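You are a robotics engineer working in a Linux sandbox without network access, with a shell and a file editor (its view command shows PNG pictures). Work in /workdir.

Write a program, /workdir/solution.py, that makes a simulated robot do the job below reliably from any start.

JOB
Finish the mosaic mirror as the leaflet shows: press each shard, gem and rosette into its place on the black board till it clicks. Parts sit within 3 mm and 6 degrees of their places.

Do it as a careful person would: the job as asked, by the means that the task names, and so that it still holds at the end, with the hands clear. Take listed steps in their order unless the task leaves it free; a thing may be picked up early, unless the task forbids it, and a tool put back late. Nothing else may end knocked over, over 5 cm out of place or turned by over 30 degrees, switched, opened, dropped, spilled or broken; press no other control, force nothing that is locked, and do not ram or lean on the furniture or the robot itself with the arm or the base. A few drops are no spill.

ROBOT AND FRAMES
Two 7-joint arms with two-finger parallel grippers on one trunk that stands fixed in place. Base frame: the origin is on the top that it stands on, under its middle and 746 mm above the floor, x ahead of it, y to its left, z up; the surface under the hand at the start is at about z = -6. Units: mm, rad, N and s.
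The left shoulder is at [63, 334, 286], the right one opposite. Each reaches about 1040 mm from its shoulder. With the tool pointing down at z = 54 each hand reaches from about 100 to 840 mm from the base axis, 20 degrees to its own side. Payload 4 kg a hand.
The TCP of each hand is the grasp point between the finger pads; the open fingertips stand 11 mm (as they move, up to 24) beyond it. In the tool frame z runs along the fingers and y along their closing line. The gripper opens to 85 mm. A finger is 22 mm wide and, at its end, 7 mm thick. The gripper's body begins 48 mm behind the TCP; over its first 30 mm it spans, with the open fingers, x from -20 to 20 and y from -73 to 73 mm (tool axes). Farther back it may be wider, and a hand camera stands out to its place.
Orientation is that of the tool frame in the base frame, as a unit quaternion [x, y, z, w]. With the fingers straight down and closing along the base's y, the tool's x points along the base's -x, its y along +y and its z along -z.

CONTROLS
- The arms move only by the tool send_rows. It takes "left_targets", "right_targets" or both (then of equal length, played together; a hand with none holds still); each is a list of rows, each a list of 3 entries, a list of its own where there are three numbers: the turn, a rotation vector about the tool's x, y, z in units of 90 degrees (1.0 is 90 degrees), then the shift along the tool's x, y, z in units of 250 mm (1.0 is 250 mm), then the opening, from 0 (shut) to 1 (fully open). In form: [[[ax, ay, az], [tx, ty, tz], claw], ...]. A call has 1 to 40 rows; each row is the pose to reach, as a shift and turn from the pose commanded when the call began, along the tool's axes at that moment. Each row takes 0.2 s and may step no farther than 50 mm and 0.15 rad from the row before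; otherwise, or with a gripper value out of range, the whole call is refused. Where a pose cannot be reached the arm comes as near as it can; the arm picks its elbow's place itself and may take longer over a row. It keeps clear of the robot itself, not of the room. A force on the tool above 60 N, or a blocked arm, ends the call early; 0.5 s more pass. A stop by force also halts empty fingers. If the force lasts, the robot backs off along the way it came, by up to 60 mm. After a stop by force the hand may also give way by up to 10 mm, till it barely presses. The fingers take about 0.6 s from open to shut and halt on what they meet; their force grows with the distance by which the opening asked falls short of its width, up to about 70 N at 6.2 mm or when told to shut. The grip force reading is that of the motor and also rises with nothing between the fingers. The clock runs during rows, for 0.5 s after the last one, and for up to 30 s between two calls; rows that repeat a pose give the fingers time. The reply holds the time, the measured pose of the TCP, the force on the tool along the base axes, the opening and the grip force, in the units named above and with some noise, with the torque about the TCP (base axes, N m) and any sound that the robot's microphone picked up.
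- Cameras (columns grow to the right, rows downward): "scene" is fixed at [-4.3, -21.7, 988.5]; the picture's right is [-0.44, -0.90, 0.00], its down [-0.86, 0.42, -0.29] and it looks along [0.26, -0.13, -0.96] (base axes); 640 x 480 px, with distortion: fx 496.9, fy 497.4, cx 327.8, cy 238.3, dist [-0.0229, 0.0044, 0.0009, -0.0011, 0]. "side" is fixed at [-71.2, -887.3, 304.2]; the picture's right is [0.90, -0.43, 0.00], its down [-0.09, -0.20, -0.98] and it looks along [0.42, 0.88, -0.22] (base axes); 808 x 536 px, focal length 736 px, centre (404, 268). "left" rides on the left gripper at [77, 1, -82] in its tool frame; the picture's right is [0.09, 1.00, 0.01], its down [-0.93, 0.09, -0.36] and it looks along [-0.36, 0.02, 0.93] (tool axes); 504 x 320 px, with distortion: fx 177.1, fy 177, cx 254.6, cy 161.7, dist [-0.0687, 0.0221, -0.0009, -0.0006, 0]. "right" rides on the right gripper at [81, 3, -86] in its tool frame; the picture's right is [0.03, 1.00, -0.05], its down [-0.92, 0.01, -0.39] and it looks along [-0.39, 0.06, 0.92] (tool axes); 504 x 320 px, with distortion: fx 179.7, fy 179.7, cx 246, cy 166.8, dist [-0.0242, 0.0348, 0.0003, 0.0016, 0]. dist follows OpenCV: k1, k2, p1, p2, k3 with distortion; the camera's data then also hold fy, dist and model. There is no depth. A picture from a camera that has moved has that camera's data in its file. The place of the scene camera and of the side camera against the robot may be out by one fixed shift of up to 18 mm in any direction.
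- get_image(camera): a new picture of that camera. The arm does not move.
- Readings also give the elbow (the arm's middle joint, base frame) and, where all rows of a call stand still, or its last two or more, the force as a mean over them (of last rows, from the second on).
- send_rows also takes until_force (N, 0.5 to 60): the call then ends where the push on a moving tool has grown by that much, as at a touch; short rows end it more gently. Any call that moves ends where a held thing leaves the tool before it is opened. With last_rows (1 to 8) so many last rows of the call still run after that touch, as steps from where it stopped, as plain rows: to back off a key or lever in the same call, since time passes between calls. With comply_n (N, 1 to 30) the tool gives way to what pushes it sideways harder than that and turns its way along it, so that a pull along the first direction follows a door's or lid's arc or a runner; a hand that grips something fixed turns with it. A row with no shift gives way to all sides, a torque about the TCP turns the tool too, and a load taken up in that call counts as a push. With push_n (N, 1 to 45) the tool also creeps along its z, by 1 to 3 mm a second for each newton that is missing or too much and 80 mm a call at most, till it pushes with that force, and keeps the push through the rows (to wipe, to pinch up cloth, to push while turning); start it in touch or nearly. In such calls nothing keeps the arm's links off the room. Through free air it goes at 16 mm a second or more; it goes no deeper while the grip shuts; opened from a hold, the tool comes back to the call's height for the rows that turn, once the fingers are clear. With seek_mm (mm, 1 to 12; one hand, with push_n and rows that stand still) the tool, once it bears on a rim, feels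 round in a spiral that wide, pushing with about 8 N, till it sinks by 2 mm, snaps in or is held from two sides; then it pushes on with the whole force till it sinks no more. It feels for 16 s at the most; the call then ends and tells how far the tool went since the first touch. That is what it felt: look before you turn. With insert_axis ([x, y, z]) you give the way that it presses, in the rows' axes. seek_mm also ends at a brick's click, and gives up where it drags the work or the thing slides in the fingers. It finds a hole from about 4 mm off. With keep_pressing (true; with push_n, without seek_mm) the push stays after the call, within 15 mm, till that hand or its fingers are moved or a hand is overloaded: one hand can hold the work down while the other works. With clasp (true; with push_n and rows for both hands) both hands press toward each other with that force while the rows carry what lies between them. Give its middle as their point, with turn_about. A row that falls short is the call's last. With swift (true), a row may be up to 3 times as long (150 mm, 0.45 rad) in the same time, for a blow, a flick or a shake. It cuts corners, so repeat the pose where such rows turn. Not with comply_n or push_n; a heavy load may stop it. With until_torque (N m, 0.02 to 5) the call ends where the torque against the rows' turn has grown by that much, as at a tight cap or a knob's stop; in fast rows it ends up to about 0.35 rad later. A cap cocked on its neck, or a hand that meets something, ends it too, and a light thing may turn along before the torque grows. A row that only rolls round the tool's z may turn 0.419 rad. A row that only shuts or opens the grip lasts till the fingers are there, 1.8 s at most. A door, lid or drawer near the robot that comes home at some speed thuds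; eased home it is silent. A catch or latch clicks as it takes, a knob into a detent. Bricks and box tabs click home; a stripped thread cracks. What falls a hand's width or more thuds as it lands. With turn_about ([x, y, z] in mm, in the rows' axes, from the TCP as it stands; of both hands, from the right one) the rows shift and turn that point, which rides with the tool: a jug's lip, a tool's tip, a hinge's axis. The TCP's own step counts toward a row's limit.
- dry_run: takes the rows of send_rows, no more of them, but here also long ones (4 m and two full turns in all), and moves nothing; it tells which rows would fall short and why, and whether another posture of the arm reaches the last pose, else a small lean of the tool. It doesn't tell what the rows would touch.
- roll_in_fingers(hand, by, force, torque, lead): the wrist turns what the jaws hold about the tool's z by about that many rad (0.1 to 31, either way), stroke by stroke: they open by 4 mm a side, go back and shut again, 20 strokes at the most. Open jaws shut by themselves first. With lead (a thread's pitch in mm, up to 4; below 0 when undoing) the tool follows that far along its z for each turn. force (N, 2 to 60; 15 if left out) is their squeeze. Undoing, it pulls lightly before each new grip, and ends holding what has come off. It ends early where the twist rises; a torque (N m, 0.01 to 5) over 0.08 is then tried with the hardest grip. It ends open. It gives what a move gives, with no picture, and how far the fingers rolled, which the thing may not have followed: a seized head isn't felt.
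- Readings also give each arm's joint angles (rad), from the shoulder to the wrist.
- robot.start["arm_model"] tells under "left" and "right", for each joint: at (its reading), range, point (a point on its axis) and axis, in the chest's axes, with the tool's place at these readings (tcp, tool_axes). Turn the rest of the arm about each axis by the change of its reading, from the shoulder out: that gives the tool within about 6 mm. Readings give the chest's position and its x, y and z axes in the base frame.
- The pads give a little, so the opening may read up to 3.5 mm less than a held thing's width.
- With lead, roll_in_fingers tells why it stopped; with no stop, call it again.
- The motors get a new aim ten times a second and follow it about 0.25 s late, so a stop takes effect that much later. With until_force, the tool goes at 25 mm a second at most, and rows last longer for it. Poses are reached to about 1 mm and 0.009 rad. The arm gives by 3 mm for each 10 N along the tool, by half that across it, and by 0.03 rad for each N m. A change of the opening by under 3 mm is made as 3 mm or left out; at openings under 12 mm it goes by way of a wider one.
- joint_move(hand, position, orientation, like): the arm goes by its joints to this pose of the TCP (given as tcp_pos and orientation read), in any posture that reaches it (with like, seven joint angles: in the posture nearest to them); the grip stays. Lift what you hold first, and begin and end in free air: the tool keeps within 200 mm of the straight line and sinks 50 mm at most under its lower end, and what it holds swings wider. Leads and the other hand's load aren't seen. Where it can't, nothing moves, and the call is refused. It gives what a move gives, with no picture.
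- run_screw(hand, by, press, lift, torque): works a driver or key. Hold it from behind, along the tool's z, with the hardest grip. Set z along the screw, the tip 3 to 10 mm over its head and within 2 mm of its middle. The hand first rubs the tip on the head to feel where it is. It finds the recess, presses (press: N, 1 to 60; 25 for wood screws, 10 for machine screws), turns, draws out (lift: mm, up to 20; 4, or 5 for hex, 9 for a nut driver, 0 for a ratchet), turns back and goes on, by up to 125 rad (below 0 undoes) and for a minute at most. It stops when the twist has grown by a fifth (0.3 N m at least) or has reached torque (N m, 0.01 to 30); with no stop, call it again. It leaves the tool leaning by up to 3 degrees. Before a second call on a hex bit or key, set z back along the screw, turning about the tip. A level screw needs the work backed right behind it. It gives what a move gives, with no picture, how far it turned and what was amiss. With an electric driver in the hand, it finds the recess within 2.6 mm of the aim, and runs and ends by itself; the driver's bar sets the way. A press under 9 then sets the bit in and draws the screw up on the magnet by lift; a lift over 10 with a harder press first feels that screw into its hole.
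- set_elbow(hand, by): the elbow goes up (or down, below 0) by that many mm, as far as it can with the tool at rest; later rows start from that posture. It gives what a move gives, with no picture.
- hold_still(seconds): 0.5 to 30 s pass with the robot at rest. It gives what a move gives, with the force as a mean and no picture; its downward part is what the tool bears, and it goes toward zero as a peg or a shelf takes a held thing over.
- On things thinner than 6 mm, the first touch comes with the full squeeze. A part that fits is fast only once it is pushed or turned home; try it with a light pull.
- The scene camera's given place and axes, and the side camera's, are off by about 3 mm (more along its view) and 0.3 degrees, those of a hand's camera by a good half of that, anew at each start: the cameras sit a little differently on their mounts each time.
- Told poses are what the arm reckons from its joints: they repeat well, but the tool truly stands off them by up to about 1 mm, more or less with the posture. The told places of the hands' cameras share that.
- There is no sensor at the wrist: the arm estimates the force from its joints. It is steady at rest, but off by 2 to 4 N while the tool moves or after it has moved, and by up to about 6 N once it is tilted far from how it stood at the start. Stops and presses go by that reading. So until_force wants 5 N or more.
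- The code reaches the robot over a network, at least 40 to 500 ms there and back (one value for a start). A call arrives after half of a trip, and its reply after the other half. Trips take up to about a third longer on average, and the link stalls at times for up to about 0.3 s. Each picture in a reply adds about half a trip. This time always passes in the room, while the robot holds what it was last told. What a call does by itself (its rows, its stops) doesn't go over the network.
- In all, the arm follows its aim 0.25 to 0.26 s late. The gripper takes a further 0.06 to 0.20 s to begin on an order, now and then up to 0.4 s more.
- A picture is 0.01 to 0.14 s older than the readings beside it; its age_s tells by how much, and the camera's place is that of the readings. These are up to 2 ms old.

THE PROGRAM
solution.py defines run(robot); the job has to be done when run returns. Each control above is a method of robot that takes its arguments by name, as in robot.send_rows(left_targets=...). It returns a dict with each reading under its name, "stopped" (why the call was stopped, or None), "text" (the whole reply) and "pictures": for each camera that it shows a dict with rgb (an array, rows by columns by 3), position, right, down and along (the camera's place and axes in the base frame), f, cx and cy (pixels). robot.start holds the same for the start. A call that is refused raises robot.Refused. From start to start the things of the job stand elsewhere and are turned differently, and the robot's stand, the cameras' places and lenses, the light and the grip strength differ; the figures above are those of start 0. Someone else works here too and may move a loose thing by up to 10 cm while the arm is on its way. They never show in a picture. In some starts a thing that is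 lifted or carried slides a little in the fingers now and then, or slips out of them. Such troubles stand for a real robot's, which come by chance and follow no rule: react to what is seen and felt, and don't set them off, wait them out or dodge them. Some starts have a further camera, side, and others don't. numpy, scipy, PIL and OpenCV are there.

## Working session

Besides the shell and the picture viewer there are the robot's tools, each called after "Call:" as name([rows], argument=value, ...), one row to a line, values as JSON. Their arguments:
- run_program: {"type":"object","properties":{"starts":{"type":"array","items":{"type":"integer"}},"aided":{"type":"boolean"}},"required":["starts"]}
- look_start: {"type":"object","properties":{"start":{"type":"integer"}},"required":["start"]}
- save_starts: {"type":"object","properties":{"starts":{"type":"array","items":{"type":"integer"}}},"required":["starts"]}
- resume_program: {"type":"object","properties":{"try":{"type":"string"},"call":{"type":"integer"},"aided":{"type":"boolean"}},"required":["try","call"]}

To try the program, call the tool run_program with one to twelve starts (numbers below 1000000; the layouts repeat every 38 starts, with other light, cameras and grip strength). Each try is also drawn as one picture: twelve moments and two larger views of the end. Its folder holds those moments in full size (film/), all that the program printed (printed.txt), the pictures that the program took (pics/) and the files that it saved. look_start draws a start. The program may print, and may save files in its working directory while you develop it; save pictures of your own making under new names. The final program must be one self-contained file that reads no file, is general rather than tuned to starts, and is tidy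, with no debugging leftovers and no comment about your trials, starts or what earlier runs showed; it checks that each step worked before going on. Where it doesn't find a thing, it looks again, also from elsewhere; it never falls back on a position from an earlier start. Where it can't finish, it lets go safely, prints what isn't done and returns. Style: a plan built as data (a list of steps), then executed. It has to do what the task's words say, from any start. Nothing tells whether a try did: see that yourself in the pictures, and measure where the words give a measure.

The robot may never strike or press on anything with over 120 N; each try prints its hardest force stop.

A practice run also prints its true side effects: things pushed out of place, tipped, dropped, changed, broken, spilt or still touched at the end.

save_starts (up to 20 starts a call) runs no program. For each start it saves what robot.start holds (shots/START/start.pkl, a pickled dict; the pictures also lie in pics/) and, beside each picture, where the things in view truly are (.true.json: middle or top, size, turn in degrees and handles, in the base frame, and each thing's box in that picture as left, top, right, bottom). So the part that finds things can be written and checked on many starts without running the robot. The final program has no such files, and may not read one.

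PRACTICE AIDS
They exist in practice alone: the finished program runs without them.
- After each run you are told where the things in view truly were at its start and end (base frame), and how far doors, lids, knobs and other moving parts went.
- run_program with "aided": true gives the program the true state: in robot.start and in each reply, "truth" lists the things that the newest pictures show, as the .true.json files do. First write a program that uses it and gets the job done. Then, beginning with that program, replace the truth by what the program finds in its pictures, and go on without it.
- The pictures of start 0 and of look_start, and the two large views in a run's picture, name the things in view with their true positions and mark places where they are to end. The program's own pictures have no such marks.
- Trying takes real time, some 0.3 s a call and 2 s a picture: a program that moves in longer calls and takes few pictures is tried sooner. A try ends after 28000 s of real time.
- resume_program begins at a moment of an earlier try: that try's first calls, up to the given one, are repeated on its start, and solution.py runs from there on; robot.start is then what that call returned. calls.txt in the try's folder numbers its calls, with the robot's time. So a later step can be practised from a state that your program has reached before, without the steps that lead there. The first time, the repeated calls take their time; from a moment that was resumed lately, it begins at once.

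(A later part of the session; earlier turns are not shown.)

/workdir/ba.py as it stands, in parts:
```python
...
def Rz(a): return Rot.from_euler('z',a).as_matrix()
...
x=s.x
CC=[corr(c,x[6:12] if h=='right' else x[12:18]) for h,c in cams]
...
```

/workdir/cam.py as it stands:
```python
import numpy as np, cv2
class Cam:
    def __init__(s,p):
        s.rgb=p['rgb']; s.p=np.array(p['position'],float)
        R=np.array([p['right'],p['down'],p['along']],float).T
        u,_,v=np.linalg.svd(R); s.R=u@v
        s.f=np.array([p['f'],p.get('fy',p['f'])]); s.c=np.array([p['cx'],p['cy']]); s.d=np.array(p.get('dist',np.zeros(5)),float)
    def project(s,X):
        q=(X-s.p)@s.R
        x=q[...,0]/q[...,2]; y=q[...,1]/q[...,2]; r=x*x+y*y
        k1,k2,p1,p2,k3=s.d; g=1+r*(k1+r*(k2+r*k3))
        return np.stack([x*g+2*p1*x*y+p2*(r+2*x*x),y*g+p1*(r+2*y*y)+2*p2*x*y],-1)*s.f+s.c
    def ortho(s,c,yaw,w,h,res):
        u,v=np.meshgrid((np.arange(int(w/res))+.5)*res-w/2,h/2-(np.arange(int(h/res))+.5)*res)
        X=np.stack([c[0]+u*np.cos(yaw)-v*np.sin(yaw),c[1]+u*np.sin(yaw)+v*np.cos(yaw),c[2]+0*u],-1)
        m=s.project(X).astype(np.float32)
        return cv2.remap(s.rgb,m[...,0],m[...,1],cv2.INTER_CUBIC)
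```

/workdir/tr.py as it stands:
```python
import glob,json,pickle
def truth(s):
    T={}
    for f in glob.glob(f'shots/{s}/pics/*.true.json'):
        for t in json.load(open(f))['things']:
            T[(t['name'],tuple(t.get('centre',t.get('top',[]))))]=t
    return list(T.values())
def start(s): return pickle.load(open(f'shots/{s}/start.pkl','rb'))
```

View /workdir/v/o.png

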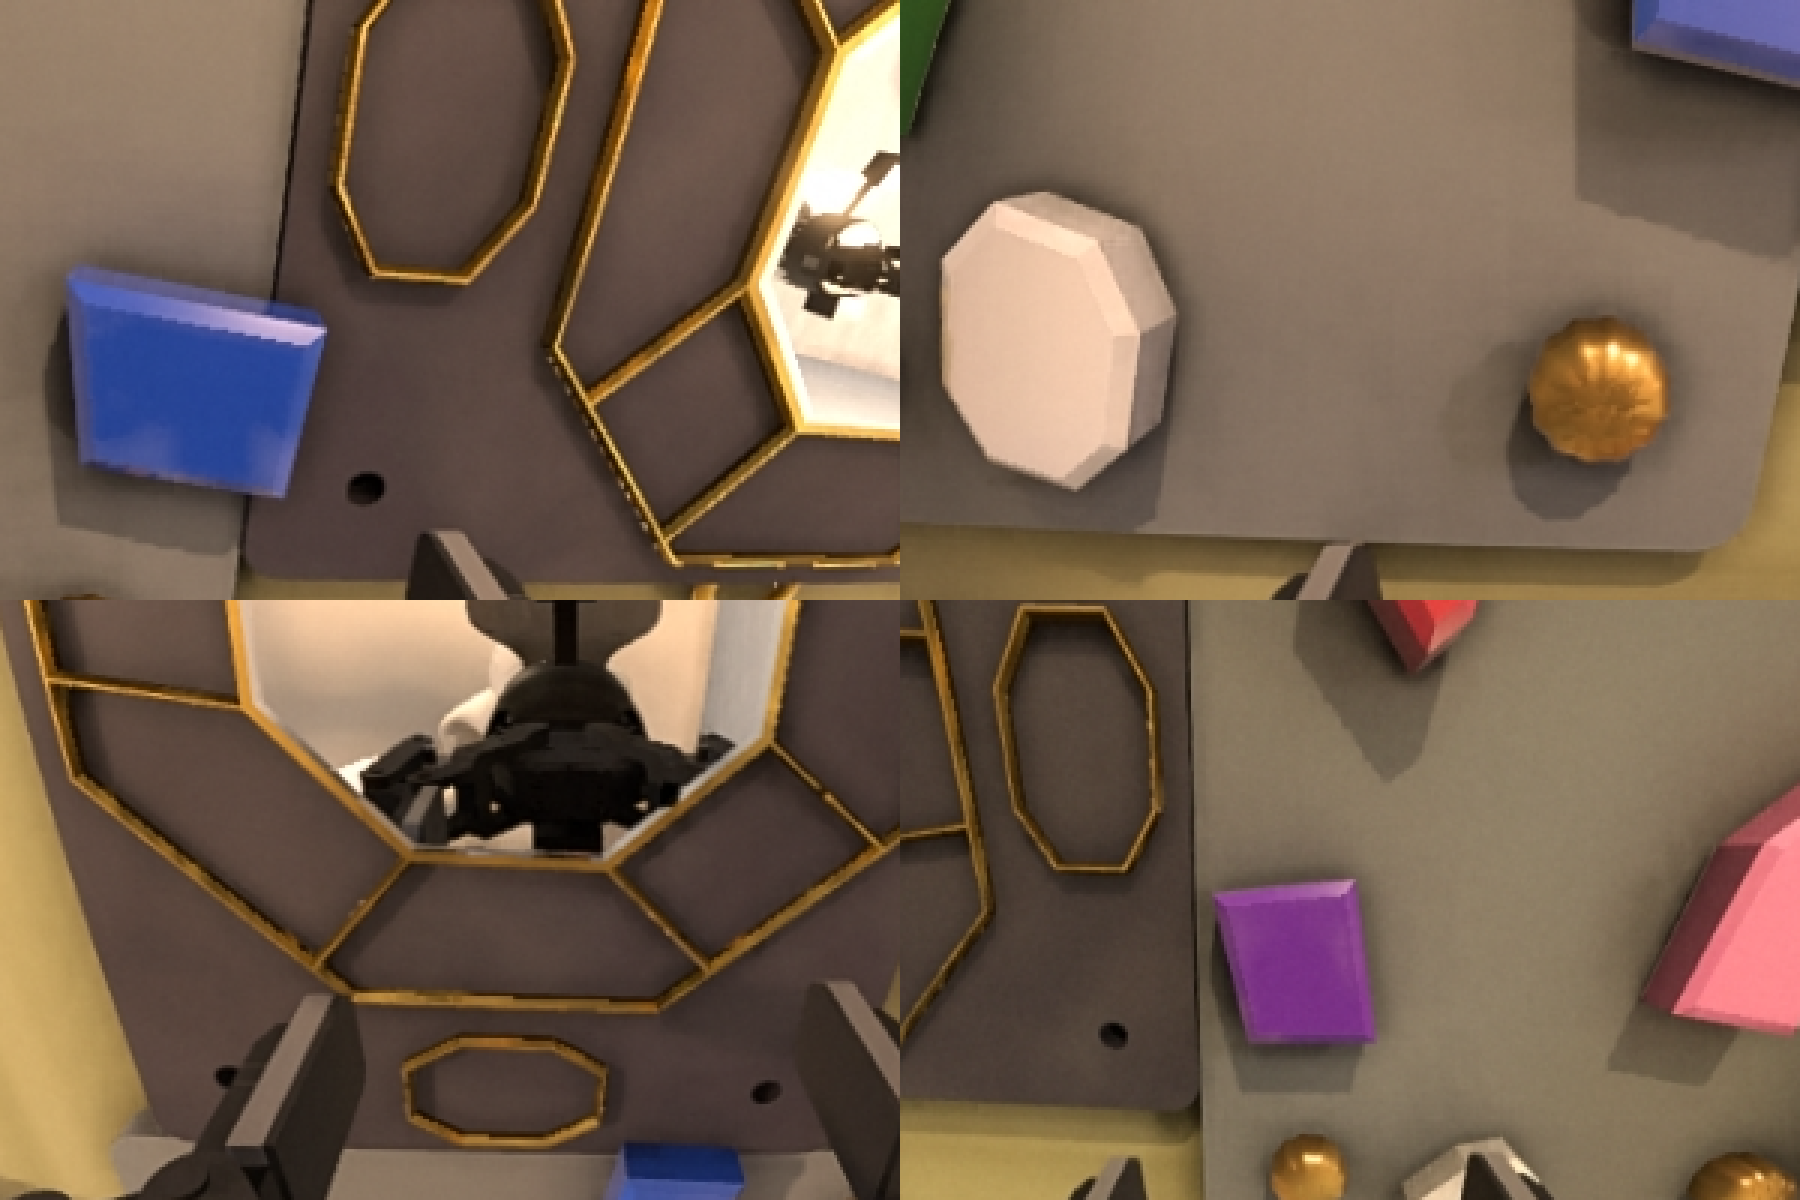

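```bash
cd /workdir && cat > geo.py <<'E'
from ba import *
np.set_printoptions(precision=2,suppress=True,linewidth=160)
S=1.04; B0=x[:4].copy()
px=lambda u,v:np.array([(u-852)/5*.974,(697-v)/5*.974])
D=np.array([[px(*a),px(*b)] for a,b in [((735,415),(603,268)),((972,412),(1080,255)),((1130,578),(1262,440)),((1130,812),(1285,930)),((965,975),(947,1172)),((738,975),(696,1172)),((570,808),(372,807)),((570,580),(372,608))]])
def octa(a): return np.array([[np.cos(t),np.sin(t)] for t in np.pi/8+np.arange(8)*np.pi/4])*a/np.cos(np.pi/8)
def segs(q):
    o=octa(q[0]); out=[(o[i],o[(i+1)%8]) for i in range(8)]
    for k in range(8):
        d=D[k,1]-D[k,0]; n=np.array([-d[1],d[0]])/np.linalg.norm(d)
        out.append((D[k,0]+n*q[9+2*k],D[k,1]+n*q[10+2*k]))
    a,b,c,d=q[2:6]; g=np.array([[a,b],[c,d],[-c,d],[-a,b],[-a,-b],[-c,-d],[c,-d],[a,-b]])
    for sx in(-1,1): out+=[(g[i]+[sx*q[1],0],g[(i+1)%8]+[sx*q[1],0]) for i in range(8)]
    o=octa(q[25]); out+=[(o[i],o[(i+1)%8]) for i in range(8)]
    return np.array(out)
q=np.r_[93.2,124.5,18.8,11.2,9.5,27.3,2.4,2,3,np.zeros(16),54]
def W(P,B=B0): return (P*S)@Rz(B[3]).T+B[:3]
ts=np.linspace(.2,.8,6)
def edges(q,c,dB):
    sg=segs(q); P=sg[:,None,0]*(1-ts[:,None])+sg[:,None,1]*ts[:,None]; d=sg[:,1]-sg[:,0]; d/=np.linalg.norm(d,axis=1)[:,None]; n=d[:,::-1]*[1,-1]
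    w=np.full(len(sg),q[6]); w[8:16]=q[7]
    f=lambda P,z:c.project(W(np.dstack([P,np.full(P.shape[:2],z)]),B0+dB)).reshape(-1,2)
    return f(P,q[8]/2),f(P+d[:,None],q[8]/2),np.array([f(P+(s*w[:,None]/2*n)[:,None],z) for s in(-1,1) for z in(0,q[8])])
V=list(range(1,13))+[15,16,17,18]; z=np.r_[q,np.zeros(4*len(V))]; nq=len(q)
for it in range(3):
    O=[]
    for vi,v in enumerate(V):
        c=CC[v]; im=c.rgb.astype(float); G=(im[...,1]-im[...,2])/(im[...,1]+im[...,2]+10)
        u,u2,E=edges(z[:nq],c,z[nq+4*vi:nq+4*vi+4]); t=u2-u; sc=np.linalg.norm(t,axis=1); n=t[:,::-1]*[1,-1]/sc[:,None]
        k=np.arange(-9,9.01,.25); U=u[:,None]+k[:,None]*n[:,None]; pr=ni.map_coordinates(G,[U[...,1],U[...,0]],order=1)
        o=[]
        for i in range(len(u)):
            if not(10<u[i,0]<494 and 10<u[i,1]<175) or sc[i]<.8: continue
            p=pr[i]; pk=p[30:43].max(); j=30+p[30:43].argmax()
            for sg_,bg in((-1,p[:6].mean()),(1,p[-6:].mean())):
                if pk-bg<.15: continue
                if i>=32*6 and sg_*((E[2,i]-E[0,i])@n[i])<0: continue
                th=bg+.45*(pk-bg); jj=j
                while 0<jj<72 and p[jj]>th: jj+=sg_
                kk=k[jj]-sg_*.25*(th-p[jj])/(p[jj-sg_]-p[jj]+1e-9)
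                o.append((i,sg_,*n[i],(u[i]+kk*n[i])@n[i]))
        O.append(np.array(o).reshape(-1,5))
    def res(z):
        r=[z[nq:]/np.tile([.3,.3,.3,.002],len(V))]
        for vi,v in enumerate(V):
            o=O[vi]; E=edges(z[:nq],CC[v],z[nq+4*vi:nq+4*vi+4])[2][:,o[:,0].astype(int)]
            r.append((((E*o[:,2:4]).sum(-1)*o[:,1]).max(0)-o[:,1]*o[:,4])/.3)
        return np.concatenate(r)
    s=least_squares(res,z,loss='cauchy'); z=s.x
    print(z[:nq],np.median(abs(s.fun))*.3,len(s.fun))
print(z[nq:].reshape(-1,4))
sg=segs(z[:nq]); print(sg[8:16].reshape(8,4))
o=octa(1)
for a,b in sg[8:16]:
    d=b-a; v=o[np.argmax(o@a)]; t=np.linalg.solve(np.c_[v,-d],a); print(t[0],np.degrees(np.arctan2(d[1],d[0])-np.arctan2(v[1],v[0])))
pickle.dump(sg,open('segs.pkl','wb'))
E
python3 geo.py; python3 -c "
from tr import *
import numpy as np,collections
A=collections.defaultdict(list)
for s in range(38):
    T=truth(s); b=[t for t in T if 'board' in t['name']][0]; k=b['size'][0]/300
    for t in T:
        if 'size' in t and t['tilt']==0 and (t['foot_top_z'][0]>b['foot_top_z'][0]+2 or 'shard' not in t['name'][-5:]): A[t['name']].append(np.r_[t['size'],np.array(t['foot_top_z'])-b['foot_top_z'][0]]/k)
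for n,a in A.items(): print(n,len(a),np.mean(a,0).round(2),np.std(a,0).round(2))
"
```

```text
[ 91.8  123.58  18.45  12.5    9.58  25.97   1.29   1.32   3.4    2.09  -0.61   0.24   0.07   0.2    0.59   0.83  -1.64  -0.07  -1.49   0.73   1.18  -0.11
  -0.41  -0.05  -0.3   54.34] 0.28249778222519595 2538
[ 91.81 123.57  18.46  12.37   9.72  25.89   1.24   1.27   3.38   2.03  -0.71   0.26   0.03   0.26   0.6    0.22  -0.75  -0.57  -1.11   0.66   1.19  -0.16
  -0.37  -0.19  -0.24  54.37] 0.2682956383000068 2565
[ 91.8  123.56  18.46  12.37   9.72  25.88   1.24   1.25   3.38   2.06  -0.72   0.28   0.06   0.27   0.63   0.31  -0.68  -0.48  -1.43   0.69   1.19  -0.19
  -0.34  -0.18  -0.21  54.37] 0.2678275948162536 2566
[[ 0.17 -0.07 -0.11  0.  ]
 [ 0.2  -0.18  0.08 -0.  ]
 [ 0.34  0.2   0.03  0.  ]
 [ 0.39 -0.57 -0.01  0.  ]
 [ 0.5  -0.02 -0.22  0.  ]
 [-0.09 -0.32  0.06  0.  ]
 [ 0.31 -0.87  0.19 -0.  ]
 [ 0.97 -0.39 -0.03  0.  ]
 [ 0.45 -1.    0.05  0.  ]
 [-2.34  0.04 -0.88  0.01]
 [ 0.   -0.    0.    0.  ]
 [ 0.01 -0.14 -0.31  0.  ]
 [ 0.04 -0.01  0.03 -0.  ]
 [-0.17  0.45 -0.03 -0.  ]
 [-0.    0.    0.    0.  ]
 [ 1.77 -0.05  0.79  0.01]]
[[-24.32  53.56 -47.97  84.05]
 [ 23.14  55.68  44.37  86.13]
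 [ 53.96  23.37  79.41  50.5 ]
 [ 54.34 -22.15  83.94 -45.93]
 [ 21.54 -54.11  17.08 -92.4 ]
 [-21.53 -54.3  -29.23 -92.78]
 [-54.93 -21.44 -93.5  -21.08]
 [-54.96  22.97 -93.53  17.55]]
47.643206397148205 15.300213372381574
55.39055509830387 -12.37113530094097
52.39568780317507 24.32456094182834
55.26513224954226 -16.279709389689632
52.46252052942201 -29.135337956128733
49.83422944630683 11.191867352999326
51.8191869524288 336.9780020869127
55.32474062086156 -329.50373864189754
black mirror board 38 [300.   226.76  18.92   0.    18.79] [0.   0.34 0.3  0.   0.39]
blue shard 35 [53.02 58.18 15.71 12.2  27.91] [0.26 0.29 0.29 0.4  0.37]
pink shard 38 [65.78 60.65 15.7  12.21 27.91] [0.29 0.29 0.29 0.39 0.36]
teal shard 38 [35.31 40.32 15.7  12.21 27.91] [0.27 0.27 0.29 0.39 0.36]
orange shard 20 [66.21 66.77 15.71 12.21 27.98] [0.3  0.31 0.29 0.43 0.31]
purple shard 38 [47.95 35.31 15.7  12.21 27.91] [0.31 0.27 0.29 0.39 0.36]
green shard 38 [61.1  65.84 15.7  12.21 27.91] [0.31 0.3  0.29 0.39 0.36]
white gem 73 [33.28 49.57 15.7  11.89 27.58] [0.29 0.32 0.29 2.03 2.07]
gold rosette 152 [25.57 25.57 22.94  3.96 26.95] [0.29 0.29 0.29 0.29 0.38]
mirror leaflet 20 [426.14 195.82 268.87   0.   268.92] [17.14  7.88 10.82  0.   10.86]
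red shard 11 [35.31 92.38 15.63 12.46 28.18] [0.27 0.22 0.23 0.36 0.3 ]
yellow shard 24 [88.2  35.35 15.68 12.26 27.9 ] [0.33 0.26 0.3  0.36 0.3 ]
second shard tray 4 [228.74 286.25  12.29   0.    12.53] [0.26 0.29 0.27 0.   0.19]
first shard tray 6 [228.79 286.03  12.15   0.    12.3 ] [0.33 0.24 0.35 0.   0.42]
```

```bash
cd /workdir && cat > geo2.py <<'E'
from ba import *
from tr import truth
from scipy.spatial import HalfspaceIntersection, ConvexHull
np.set_printoptions(precision=2,suppress=True,linewidth=160)
S=1.021
sg=pickle.load(open('segs.pkl','rb'))[8:16]*1.04/S
names=['yellow','blue','red','green','purple','orange','teal','pink']
size=dict(blue=(53.02,58.18),pink=(65.78,60.65),teal=(35.31,40.32),orange=(66.21,66.77),purple=(47.95,35.31),green=(61.1,65.84),red=(35.31,92.38),yellow=(88.2,35.35))
def clip(P,n,d):
    o=[]
    for a,b in zip(P,np.roll(P,-1,0)):
        fa,fb=a@n-d,b@n-d
        if fa<=0:o.append(a)
        if fa*fb<0:o.append(a+(b-a)*fa/(fa-fb))
    return np.array(o)
U=lambda a:np.array([np.cos(a),np.sin(a)])
def div(q,k):
    a,b=sg[k]; d=(b-a)/np.linalg.norm(b-a); n=np.array([-d[1],d[0]]); a=a+n*q[2*k]; b=b+n*q[2*k+1]
    d=(b-a)/np.linalg.norm(b-a); return a,np.array([-d[1],d[0]])
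def poly(q,k,ins=0):
    if k==8:
        a,b,c,d=17,q[20],q[21],25.28; P=np.array([[a,b],[c,d],[-c,d],[-a,b],[-a,-b],[-c,-d],[c,-d],[a,-b]]); Q=np.array([[-200.,-200],[200,-200],[200,200],[-200,200]])
        for u,v in zip(P,np.roll(P,-1,0)):
            n=(v-u)[::-1]*[1,-1]; n/=np.linalg.norm(n); Q=clip(Q,n,n@u-ins)
        return Q
    t=np.pi/2-k*np.pi/4; P=np.array([[-200.,-200],[200,-200],[200,200],[-200,200]])
    P=clip(P,-U(t),-q[16]-ins)
    for j in(-1,0,1):P=clip(P,U(t+j*np.pi/4),q[16]+36-ins)
    a,n=div(q,k); P=clip(P,n,n@a-q[17]-ins); a,n=div(q,(k+1)%8); return clip(P,-n,-n@a-q[17]-ins)
def verts(q,k):
    P=poly(q,k); c=(P.min(0)+P.max(0))/2; T=poly(q,k,q[18])
    z=lambda P,h:np.c_[P-c,np.full(len(P),h)]
    return np.r_[z(poly(q,k,q[22]),0),z(P,abs(q[22])),z(P,16-q[19]),z(T,16)]*S
q=np.r_[np.zeros(16),56.5,1.2,3,3,11,9,.5]; nq=len(q)
T=[t for t in truth(3) if t['name'].split()[0] in names+['white'] and 'shard' in t['name'] or 'gem' in t['name']]
T=[t for t in T if t['name'][:4] not in('teal','oran')]
K=[(names+['white']).index(t['name'].split()[0]) for t in T]
z=np.r_[q,np.concatenate([[*t['centre'][:2],11.7,0,0,np.radians(t['yaw'])] for t in T]),np.zeros(3*len(CC))]
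def wv(z,j):
    p=z[nq+6*j:nq+6*j+6]; return verts(z[:nq],K[j])@Rot.from_euler('xyz',p[3:]).as_matrix().T+p[:3]
dv=lambda z,v:z[nq+6*len(T):].reshape(-1,3)[v]
CH=[]
for c in CC:
    im=c.rgb.astype(float)+5; CH.append(np.dstack([im/im.sum(2,keepdims=True),np.log(im.sum(2))*.08]))
for it,rng in enumerate((5,3,2,2)):
    O=[]
    for j in range(len(T)):
        X=wv(z,j)
        for v,c in enumerate(CC):
            if np.linalg.norm(X[0]-c.p)>260 or ((X-c.p)@c.R)[:,2].min()<60 : continue
            u=c.project(X+dv(z,v))
            if u[:,1].max()>178 or u.min()<3 or u[:,0].max()>500: continue
            h=u[ConvexHull(u).vertices]; o=[]
            for a,b in zip(h,np.roll(h,-1,0)):
                l=np.linalg.norm(b-a)
                if l<5: continue
                n=(b-a)[::-1]*[1,-1]/l
                for t in np.arange(2,l-1.9,2):
                    p=a+(b-a)*t/l; k=np.arange(-rng-.5,rng+.51,.1); Q=p+k[:,None]*n
                    pr=np.array([ni.map_coordinates(CH[v][...,i],Q.T[::-1],order=1) for i in range(4)]); g=np.linalg.norm(pr[:,10:]-pr[:,:-10],axis=0)
                    o.append([*n,n@p+k[5+g.argmax()]])
            O.append((j,v,np.array(o)))
    def res(z):
        X=[wv(z,j) for j in range(len(T))]
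        r=[((CC[v].project(X[j]+dv(z,v))@o[:,:2].T).max(0)-o[:,2])/.4 for j,v,o in O]
        r=np.concatenate(r); r=np.sign(r)*np.sqrt(np.log1p(r*r))*.5
        return np.concatenate([r,z[:16]/.4,[(z[16]-56.5)/.1],z[nq+6*len(T):]/.4]+[(np.ptp(poly(z[:nq],k),axis=0)-np.array(size[n])*1.02)/.06 for k,n in enumerate(names)])
    s=least_squares(res,z,max_nfev=12); z=s.x; print(z[:nq],np.median(abs(s.fun))*.8,len(O))
print(s.fun[-16:]*.06); print(z[nq:nq+6*len(T)].reshape(-1,6)*[1,1,1,57.3,57.3,57.3],K)
for k in range(9): print((names+['gem'])[k],poly(z[:nq],k).round(1).tolist())
for k in range(8):
    a,n=div(z[:nq],k); v=U(np.pi/2+np.pi/8-k*np.pi/4); print((a@n)/(v@n)*np.cos(np.pi/8),np.degrees(np.arcsin(-v@n)))
E
python3 geo2.py
```

```text
Traceback (most recent call last):
  File "/workdir/geo2.py", line 68, in <module>
    s=least_squares(res,z,max_nfev=12); z=s.x; print(z[:nq],np.median(abs(s.fun))*.8,len(O))
  File "/workdir/geo2.py", line 64, in res
    X=[wv(z,j) for j in range(len(T))]
       ~~^^^^^
  File "/workdir/geo2.py", line 40, in wv
    p=z[nq+6*j:nq+6*j+6]; return verts(z[:nq],K[j])@Rot.from_euler('xyz',p[3:]).as_matrix().T+p[:3]
                                 ~~~~~^^^^^^^^^^^^^
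  File "/workdir/geo2.py", line 33, in verts
    return np.r_[z(poly(q,k,q[22]),0),z(P,abs(q[22])),z(P,16-q[19]),z(T,16)]*S
                 ~^^^^^^^^^^^^^^^^^^^
  File "/workdir/geo2.py", line 32, in <lambda>
    z=lambda P,h:np.c_[P-c,np.full(len(P),h)]
                       ~^~
ValueError: operands could not be broadcast together with shapes (0,) (2,) 
```

```bash
cd /workdir && python3 - <<'E'
s=open('geo2.py').read()
s=s.replace("s=least_squares(res,z,max_nfev=12); z=s.x;","sc=np.r_[np.ones(nq),np.tile([1,1,1,.03,.03,.03],len(T)),np.ones(3*len(CC))]; s=least_squares(lambda d:res(z+d*sc),z*0,max_nfev=15); z=z+s.x*sc;")
open('geo2.py','w').write(s)
E
time python3 geo2.py
```

```text
[-1.35  0.92 -0.02 -0.83 -0.75 -0.08 -0.72 -0.45  0.65  1.1  -1.04 -0.87  0.49  0.88  0.7   0.41 56.42  1.9   2.49  1.78 11.07  9.05  2.17] 0.28079229505789177 16
[-1.37  1.   -0.21 -0.73 -0.66 -0.28 -0.7  -0.61  0.57  0.99 -1.03 -1.    0.46  0.82  0.6   0.48 56.44  1.91  2.5   1.53 11.25  8.8   2.43] 0.29668366274691155 16
[-1.38  1.09 -0.28 -0.67 -0.62 -0.33 -0.7  -0.66  0.57  0.95 -1.03 -0.99  0.55  0.86  0.7   0.53 56.44  1.91  2.5   1.43 11.4   8.81  2.47] 0.29477154467895955 16
[-1.37  1.1  -0.33 -0.66 -0.61 -0.39 -0.7  -0.72  0.59  0.92 -1.03 -0.97  0.54  0.87  0.71  0.53 56.44  1.91  2.5   1.34 11.49  8.63  2.53] 0.3009583942980982 16
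[-0.04 -0.06 -0.02 -0.01 -0.02  0.    0.03  0.02 -0.03 -0.02  0.04  0.08 -0.02  0.04 -0.04 -0.02]
[[ 373.73 -305.16   13.37   -1.78    0.14  126.5 ]
 [ 283.29  212.32   13.02   -1.25   -0.29   18.13]
 [ 391.24  185.43   11.82   -2.42    0.02  -50.96]
 [ 400.49   53.7    11.52   -0.26   -0.3  -169.7 ]
 [ 366.32 -465.6    12.11   -0.2     0.68    3.65]
 [ 282.26   81.05   11.35   -0.32   -0.58   78.77]
 [ 487.73  112.82   12.22    0.59    0.45 -136.46]
 [ 436.29 -433.89   11.9     0.3     0.78 -114.38]] [1, 0, 7, 4, 3, 2, 8, 8]
yellow [[-22.1, 56.4], [21.4, 56.4], [43.4, 87.3], [38.3, 92.4], [-38.3, 92.4], [-46.5, 84.2]]
blue [[25.0, 54.8], [54.5, 25.3], [79.0, 51.7], [46.1, 84.6]]
red [[56.4, 21.7], [56.4, -21.9], [85.5, -45.2], [92.4, -38.3], [92.4, 38.3], [81.7, 49.0]]
green [[54.6, -25.3], [24.4, -55.4], [20.4, -92.4], [38.3, -92.4], [82.8, -48.0]]
purple [[20.5, -56.4], [-21.3, -56.4], [-28.4, -92.4], [16.6, -92.4]]
orange [[-24.9, -55.0], [-55.5, -24.3], [-92.4, -24.3], [-92.4, -38.3], [-38.3, -92.4], [-32.3, -92.4]]
teal [[-56.4, -20.5], [-56.4, 20.7], [-92.4, 15.8], [-92.4, -20.4]]
pink [[-55.1, 24.7], [-25.4, 54.4], [-49.2, 81.5], [-92.4, 38.3], [-92.4, 19.7]]
gem [[17.0, 11.5], [8.6, 25.3], [-8.6, 25.3], [-17.0, 11.5], [-17.0, -11.5], [-8.6, -25.3], [8.6, -25.3], [17.0, -11.5]]
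53.78507882904192 18.886588164555597
55.05837028176031 -12.874688955800544
54.74104676654387 24.653660712905143
53.9840522701408 -16.300193951559706
54.5510744074667 -28.660205746795047
55.68305622578784 11.2912616009064
54.02900561072952 -22.542299219695792
55.05278278836218 30.229288227255733
real	0m41.429s
user	0m46.746s
sys	0m0.139s
```

```bash
cd /workdir && sed -i 's/(z\[16\]-56.5)\/.1/(z[16]-56.0)\/.02/; s/q=np.r_\[np.zeros(16),56.5,1.2,3,3,11,9,.5\]/q=np.r_[np.zeros(16),56.,1.9,2.5,2,11,9,1.5]/' geo2.py && python3 geo2.py | tail -27; python3 -c "
from tr import *
import cv2,numpy as np
a=start(0)['pictures']['side']['rgb'][370:510,385:655]
cv2.imwrite('v/o.png',cv2.resize(a[:,:,::-1],None,fx=6,fy=6,interpolation=cv2.INTER_CUBIC))"
```

```text
[-1.37  1.27 -0.5  -0.82 -0.38 -0.16 -0.7  -0.88  0.42  0.81 -0.87 -0.73  0.32  0.67  1.01  0.63 56.    1.68  2.8  -1.53 11.58  8.73  5.36] 0.2959781388881598 15
[-0.04 -0.06 -0.01  0.   -0.02 -0.    0.03  0.02 -0.02 -0.02  0.04  0.07 -0.02  0.04 -0.03 -0.01]
[[ 374.3  -305.73   10.41   -3.75    4.11  126.72]
 [ 283.58  211.92   11.12   -2.34    2.24   21.95]
 [ 390.89  184.86    9.07   -3.02   -1.6   -52.39]
 [ 400.43   53.75    8.62   -0.46   -0.57 -168.8 ]
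 [ 365.63 -465.88   11.6     0.06    0.75    2.6 ]
 [ 282.25   81.37    9.51    0.15   -0.27   78.2 ]
 [ 487.72  112.54    9.34    1.24   -0.57 -136.9 ]
 [ 436.36 -433.7     9.03    0.11    0.71 -114.56]] [1, 0, 7, 4, 3, 2, 8, 8]
yellow [[-22.0, 56.0], [21.6, 56.0], [43.4, 86.7], [38.1, 92.0], [-38.1, 92.0], [-46.5, 83.6]]
blue [[24.7, 54.5], [54.2, 24.9], [78.7, 51.4], [45.8, 84.3]]
red [[56.0, 21.9], [56.0, -21.8], [84.9, -45.2], [92.0, -38.1], [92.0, 38.1], [81.1, 49.0]]
green [[54.4, -24.8], [24.0, -55.2], [20.1, -92.0], [38.1, -92.0], [82.5, -47.6]]
purple [[20.6, -56.0], [-21.3, -56.0], [-28.3, -92.0], [16.8, -92.0]]
orange [[-24.4, -54.8], [-55.4, -23.8], [-92.0, -23.8], [-92.0, -38.1], [-38.1, -92.0], [-31.7, -92.0]]
teal [[-56.0, -20.5], [-56.0, 20.7], [-92.0, 16.0], [-92.0, -20.5]]
pink [[-55.0, 24.2], [-24.9, 54.3], [-48.9, 81.2], [-92.0, 38.1], [-92.0, 19.4]]
gem [[17.0, 11.6], [8.7, 25.3], [-8.7, 25.3], [-17.0, 11.6], [-17.0, -11.6], [-8.7, -25.3], [8.7, -25.3], [17.0, -11.6]]
53.82478751998601 19.14823890901415
54.35999092311325 -12.854245588389533
54.23074079277155 24.647186009551156
54.010138553050524 -16.54789719212703
54.21147715986078 -28.558931192576388
54.92730291815824 11.40192519939001
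53.49563214267258 -22.517818178427383
54.49971511055688 29.95087945437007
```

View /workdir/v/o.png

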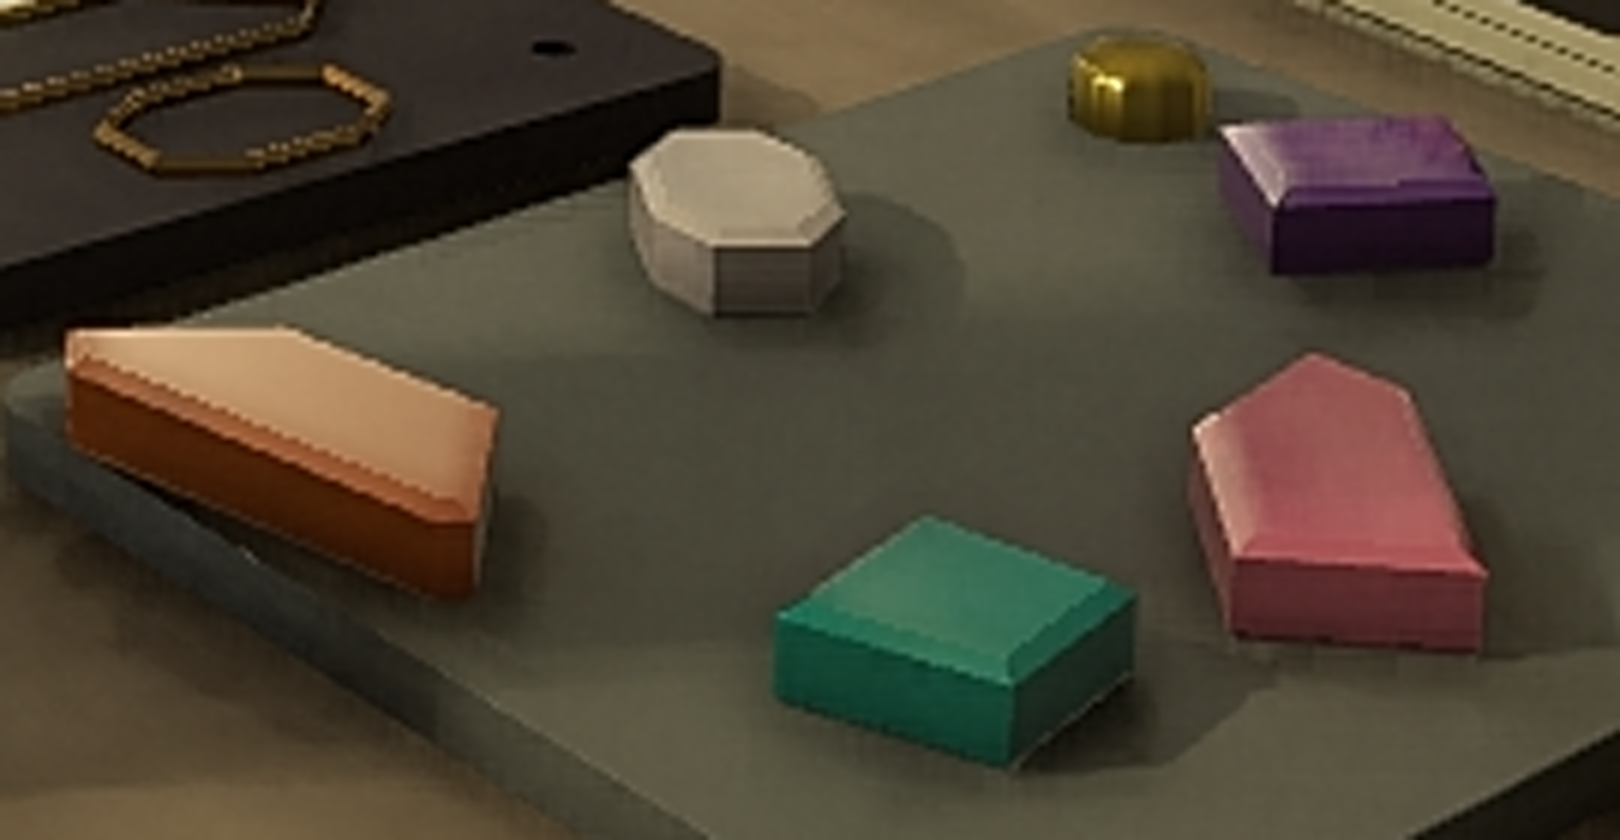

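```bash
cd /workdir && cat > leaf.py <<'E'
from tr import *
from cam import *
ims=[];ids=[]
for s in range(40):
    l=[t for t in truth(s)+truth(s%38)+(truth(s+38) if s<2 else []) if 'leaflet' in t['name']]
    if not l: continue
    l=l[0]; a=np.radians(l['yaw']); ex=np.array([np.cos(a),np.sin(a),0]); ey=np.array([-np.sin(a),np.cos(a),0])
    foot=np.r_[l['centre'][:2],l['foot_top_z'][0]+2]-ey*96.5; up=ey*np.cos(1.082)+[0,0,np.sin(1.082)]
    u,v=np.meshgrid(np.arange(-225,225,1.2),np.arange(310,-15,-1.2))
    c=Cam(start(s)['pictures']['side']); m=c.project(foot+u[...,None]*ex+v[...,None]*up).astype(np.float32)
    im=cv2.remap(c.rgb,m[...,0],m[...,1],cv2.INTER_CUBIC)[:,:,::-1].copy(); cv2.putText(im,str(s),(5,20),0,.7,(0,0,255),2); ims.append(im)
ims=ims[:20]
cv2.imwrite('v/o.png',np.vstack([np.hstack(ims[i:i+5]) for i in range(0,20,5)]))
E
python3 leaf.py
cat > geo3.py <<'E'
exec(open('geo2.py').read().split("def verts")[0])
def div(q,k):
    t=np.pi/2+np.pi/8-k*np.pi/4; d=U(t+np.radians(q[k])); return U(t)*q[8]/np.cos(np.pi/8),np.array([-d[1],d[0]])
a0=[19.1,-12.9,24.6,-16.5,-28.6,11.4,-22.5,30.0]
q=np.r_[a0,54.3,np.zeros(7),56,1.7]
s=least_squares(lambda d:np.concatenate([d[:8]/.5,d[8:16]/.5,[d[16]/.3]]+[(np.ptp(poly(q+d,k),axis=0)-np.array(size[n])*1.02)/.06 for k,n in enumerate(names)]),q*0)
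print(q+s.x,s.fun[-16:]*.06)
for k in range(8): print(names[k],[tuple(p) for p in poly(q+s.x,k).round(1).tolist()])
E
python3 geo3.py
```

```text
[ 19.67 -12.68  24.43 -16.94 -28.79  10.97 -22.91  30.03  54.07  -0.    -0.    -0.    -0.    -0.    -0.     0.    55.9    1.68] [-0.02 -0.06 -0.02 -0.02 -0.02 -0.02 -0.   -0.02 -0.01 -0.02  0.11 -0.01 -0.02  0.04 -0.01  0.  ]
yellow [(-21.8, 55.9), (21.6, 55.9), (43.3, 86.7), (38.1, 91.9), (-38.1, 91.9), (-46.6, 83.3)]
blue [(24.7, 54.4), (54.1, 24.9), (78.7, 51.2), (45.7, 84.2)]
red [(55.9, 21.9), (55.9, -21.7), (84.6, -45.3), (91.9, -38.1), (91.9, 38.1), (81.1, 48.9)]
green [(54.3, -24.8), (24.0, -55.1), (19.9, -91.9), (38.1, -91.9), (82.2, -47.7)]
purple [(20.5, -55.9), (-21.1, -55.9), (-28.4, -91.9), (16.5, -91.9)]
orange [(-24.3, -54.8), (-55.0, -24.1), (-91.9, -23.8), (-91.9, -38.1), (-38.1, -91.9), (-31.8, -91.9)]
teal [(-55.9, -20.7), (-55.9, 20.5), (-91.9, 15.7), (-91.9, -20.4)]
pink [(-55.1, 24.0), (-24.8, 54.2), (-49.0, 80.9), (-91.9, 38.1), (-91.9, 19.1)]
```

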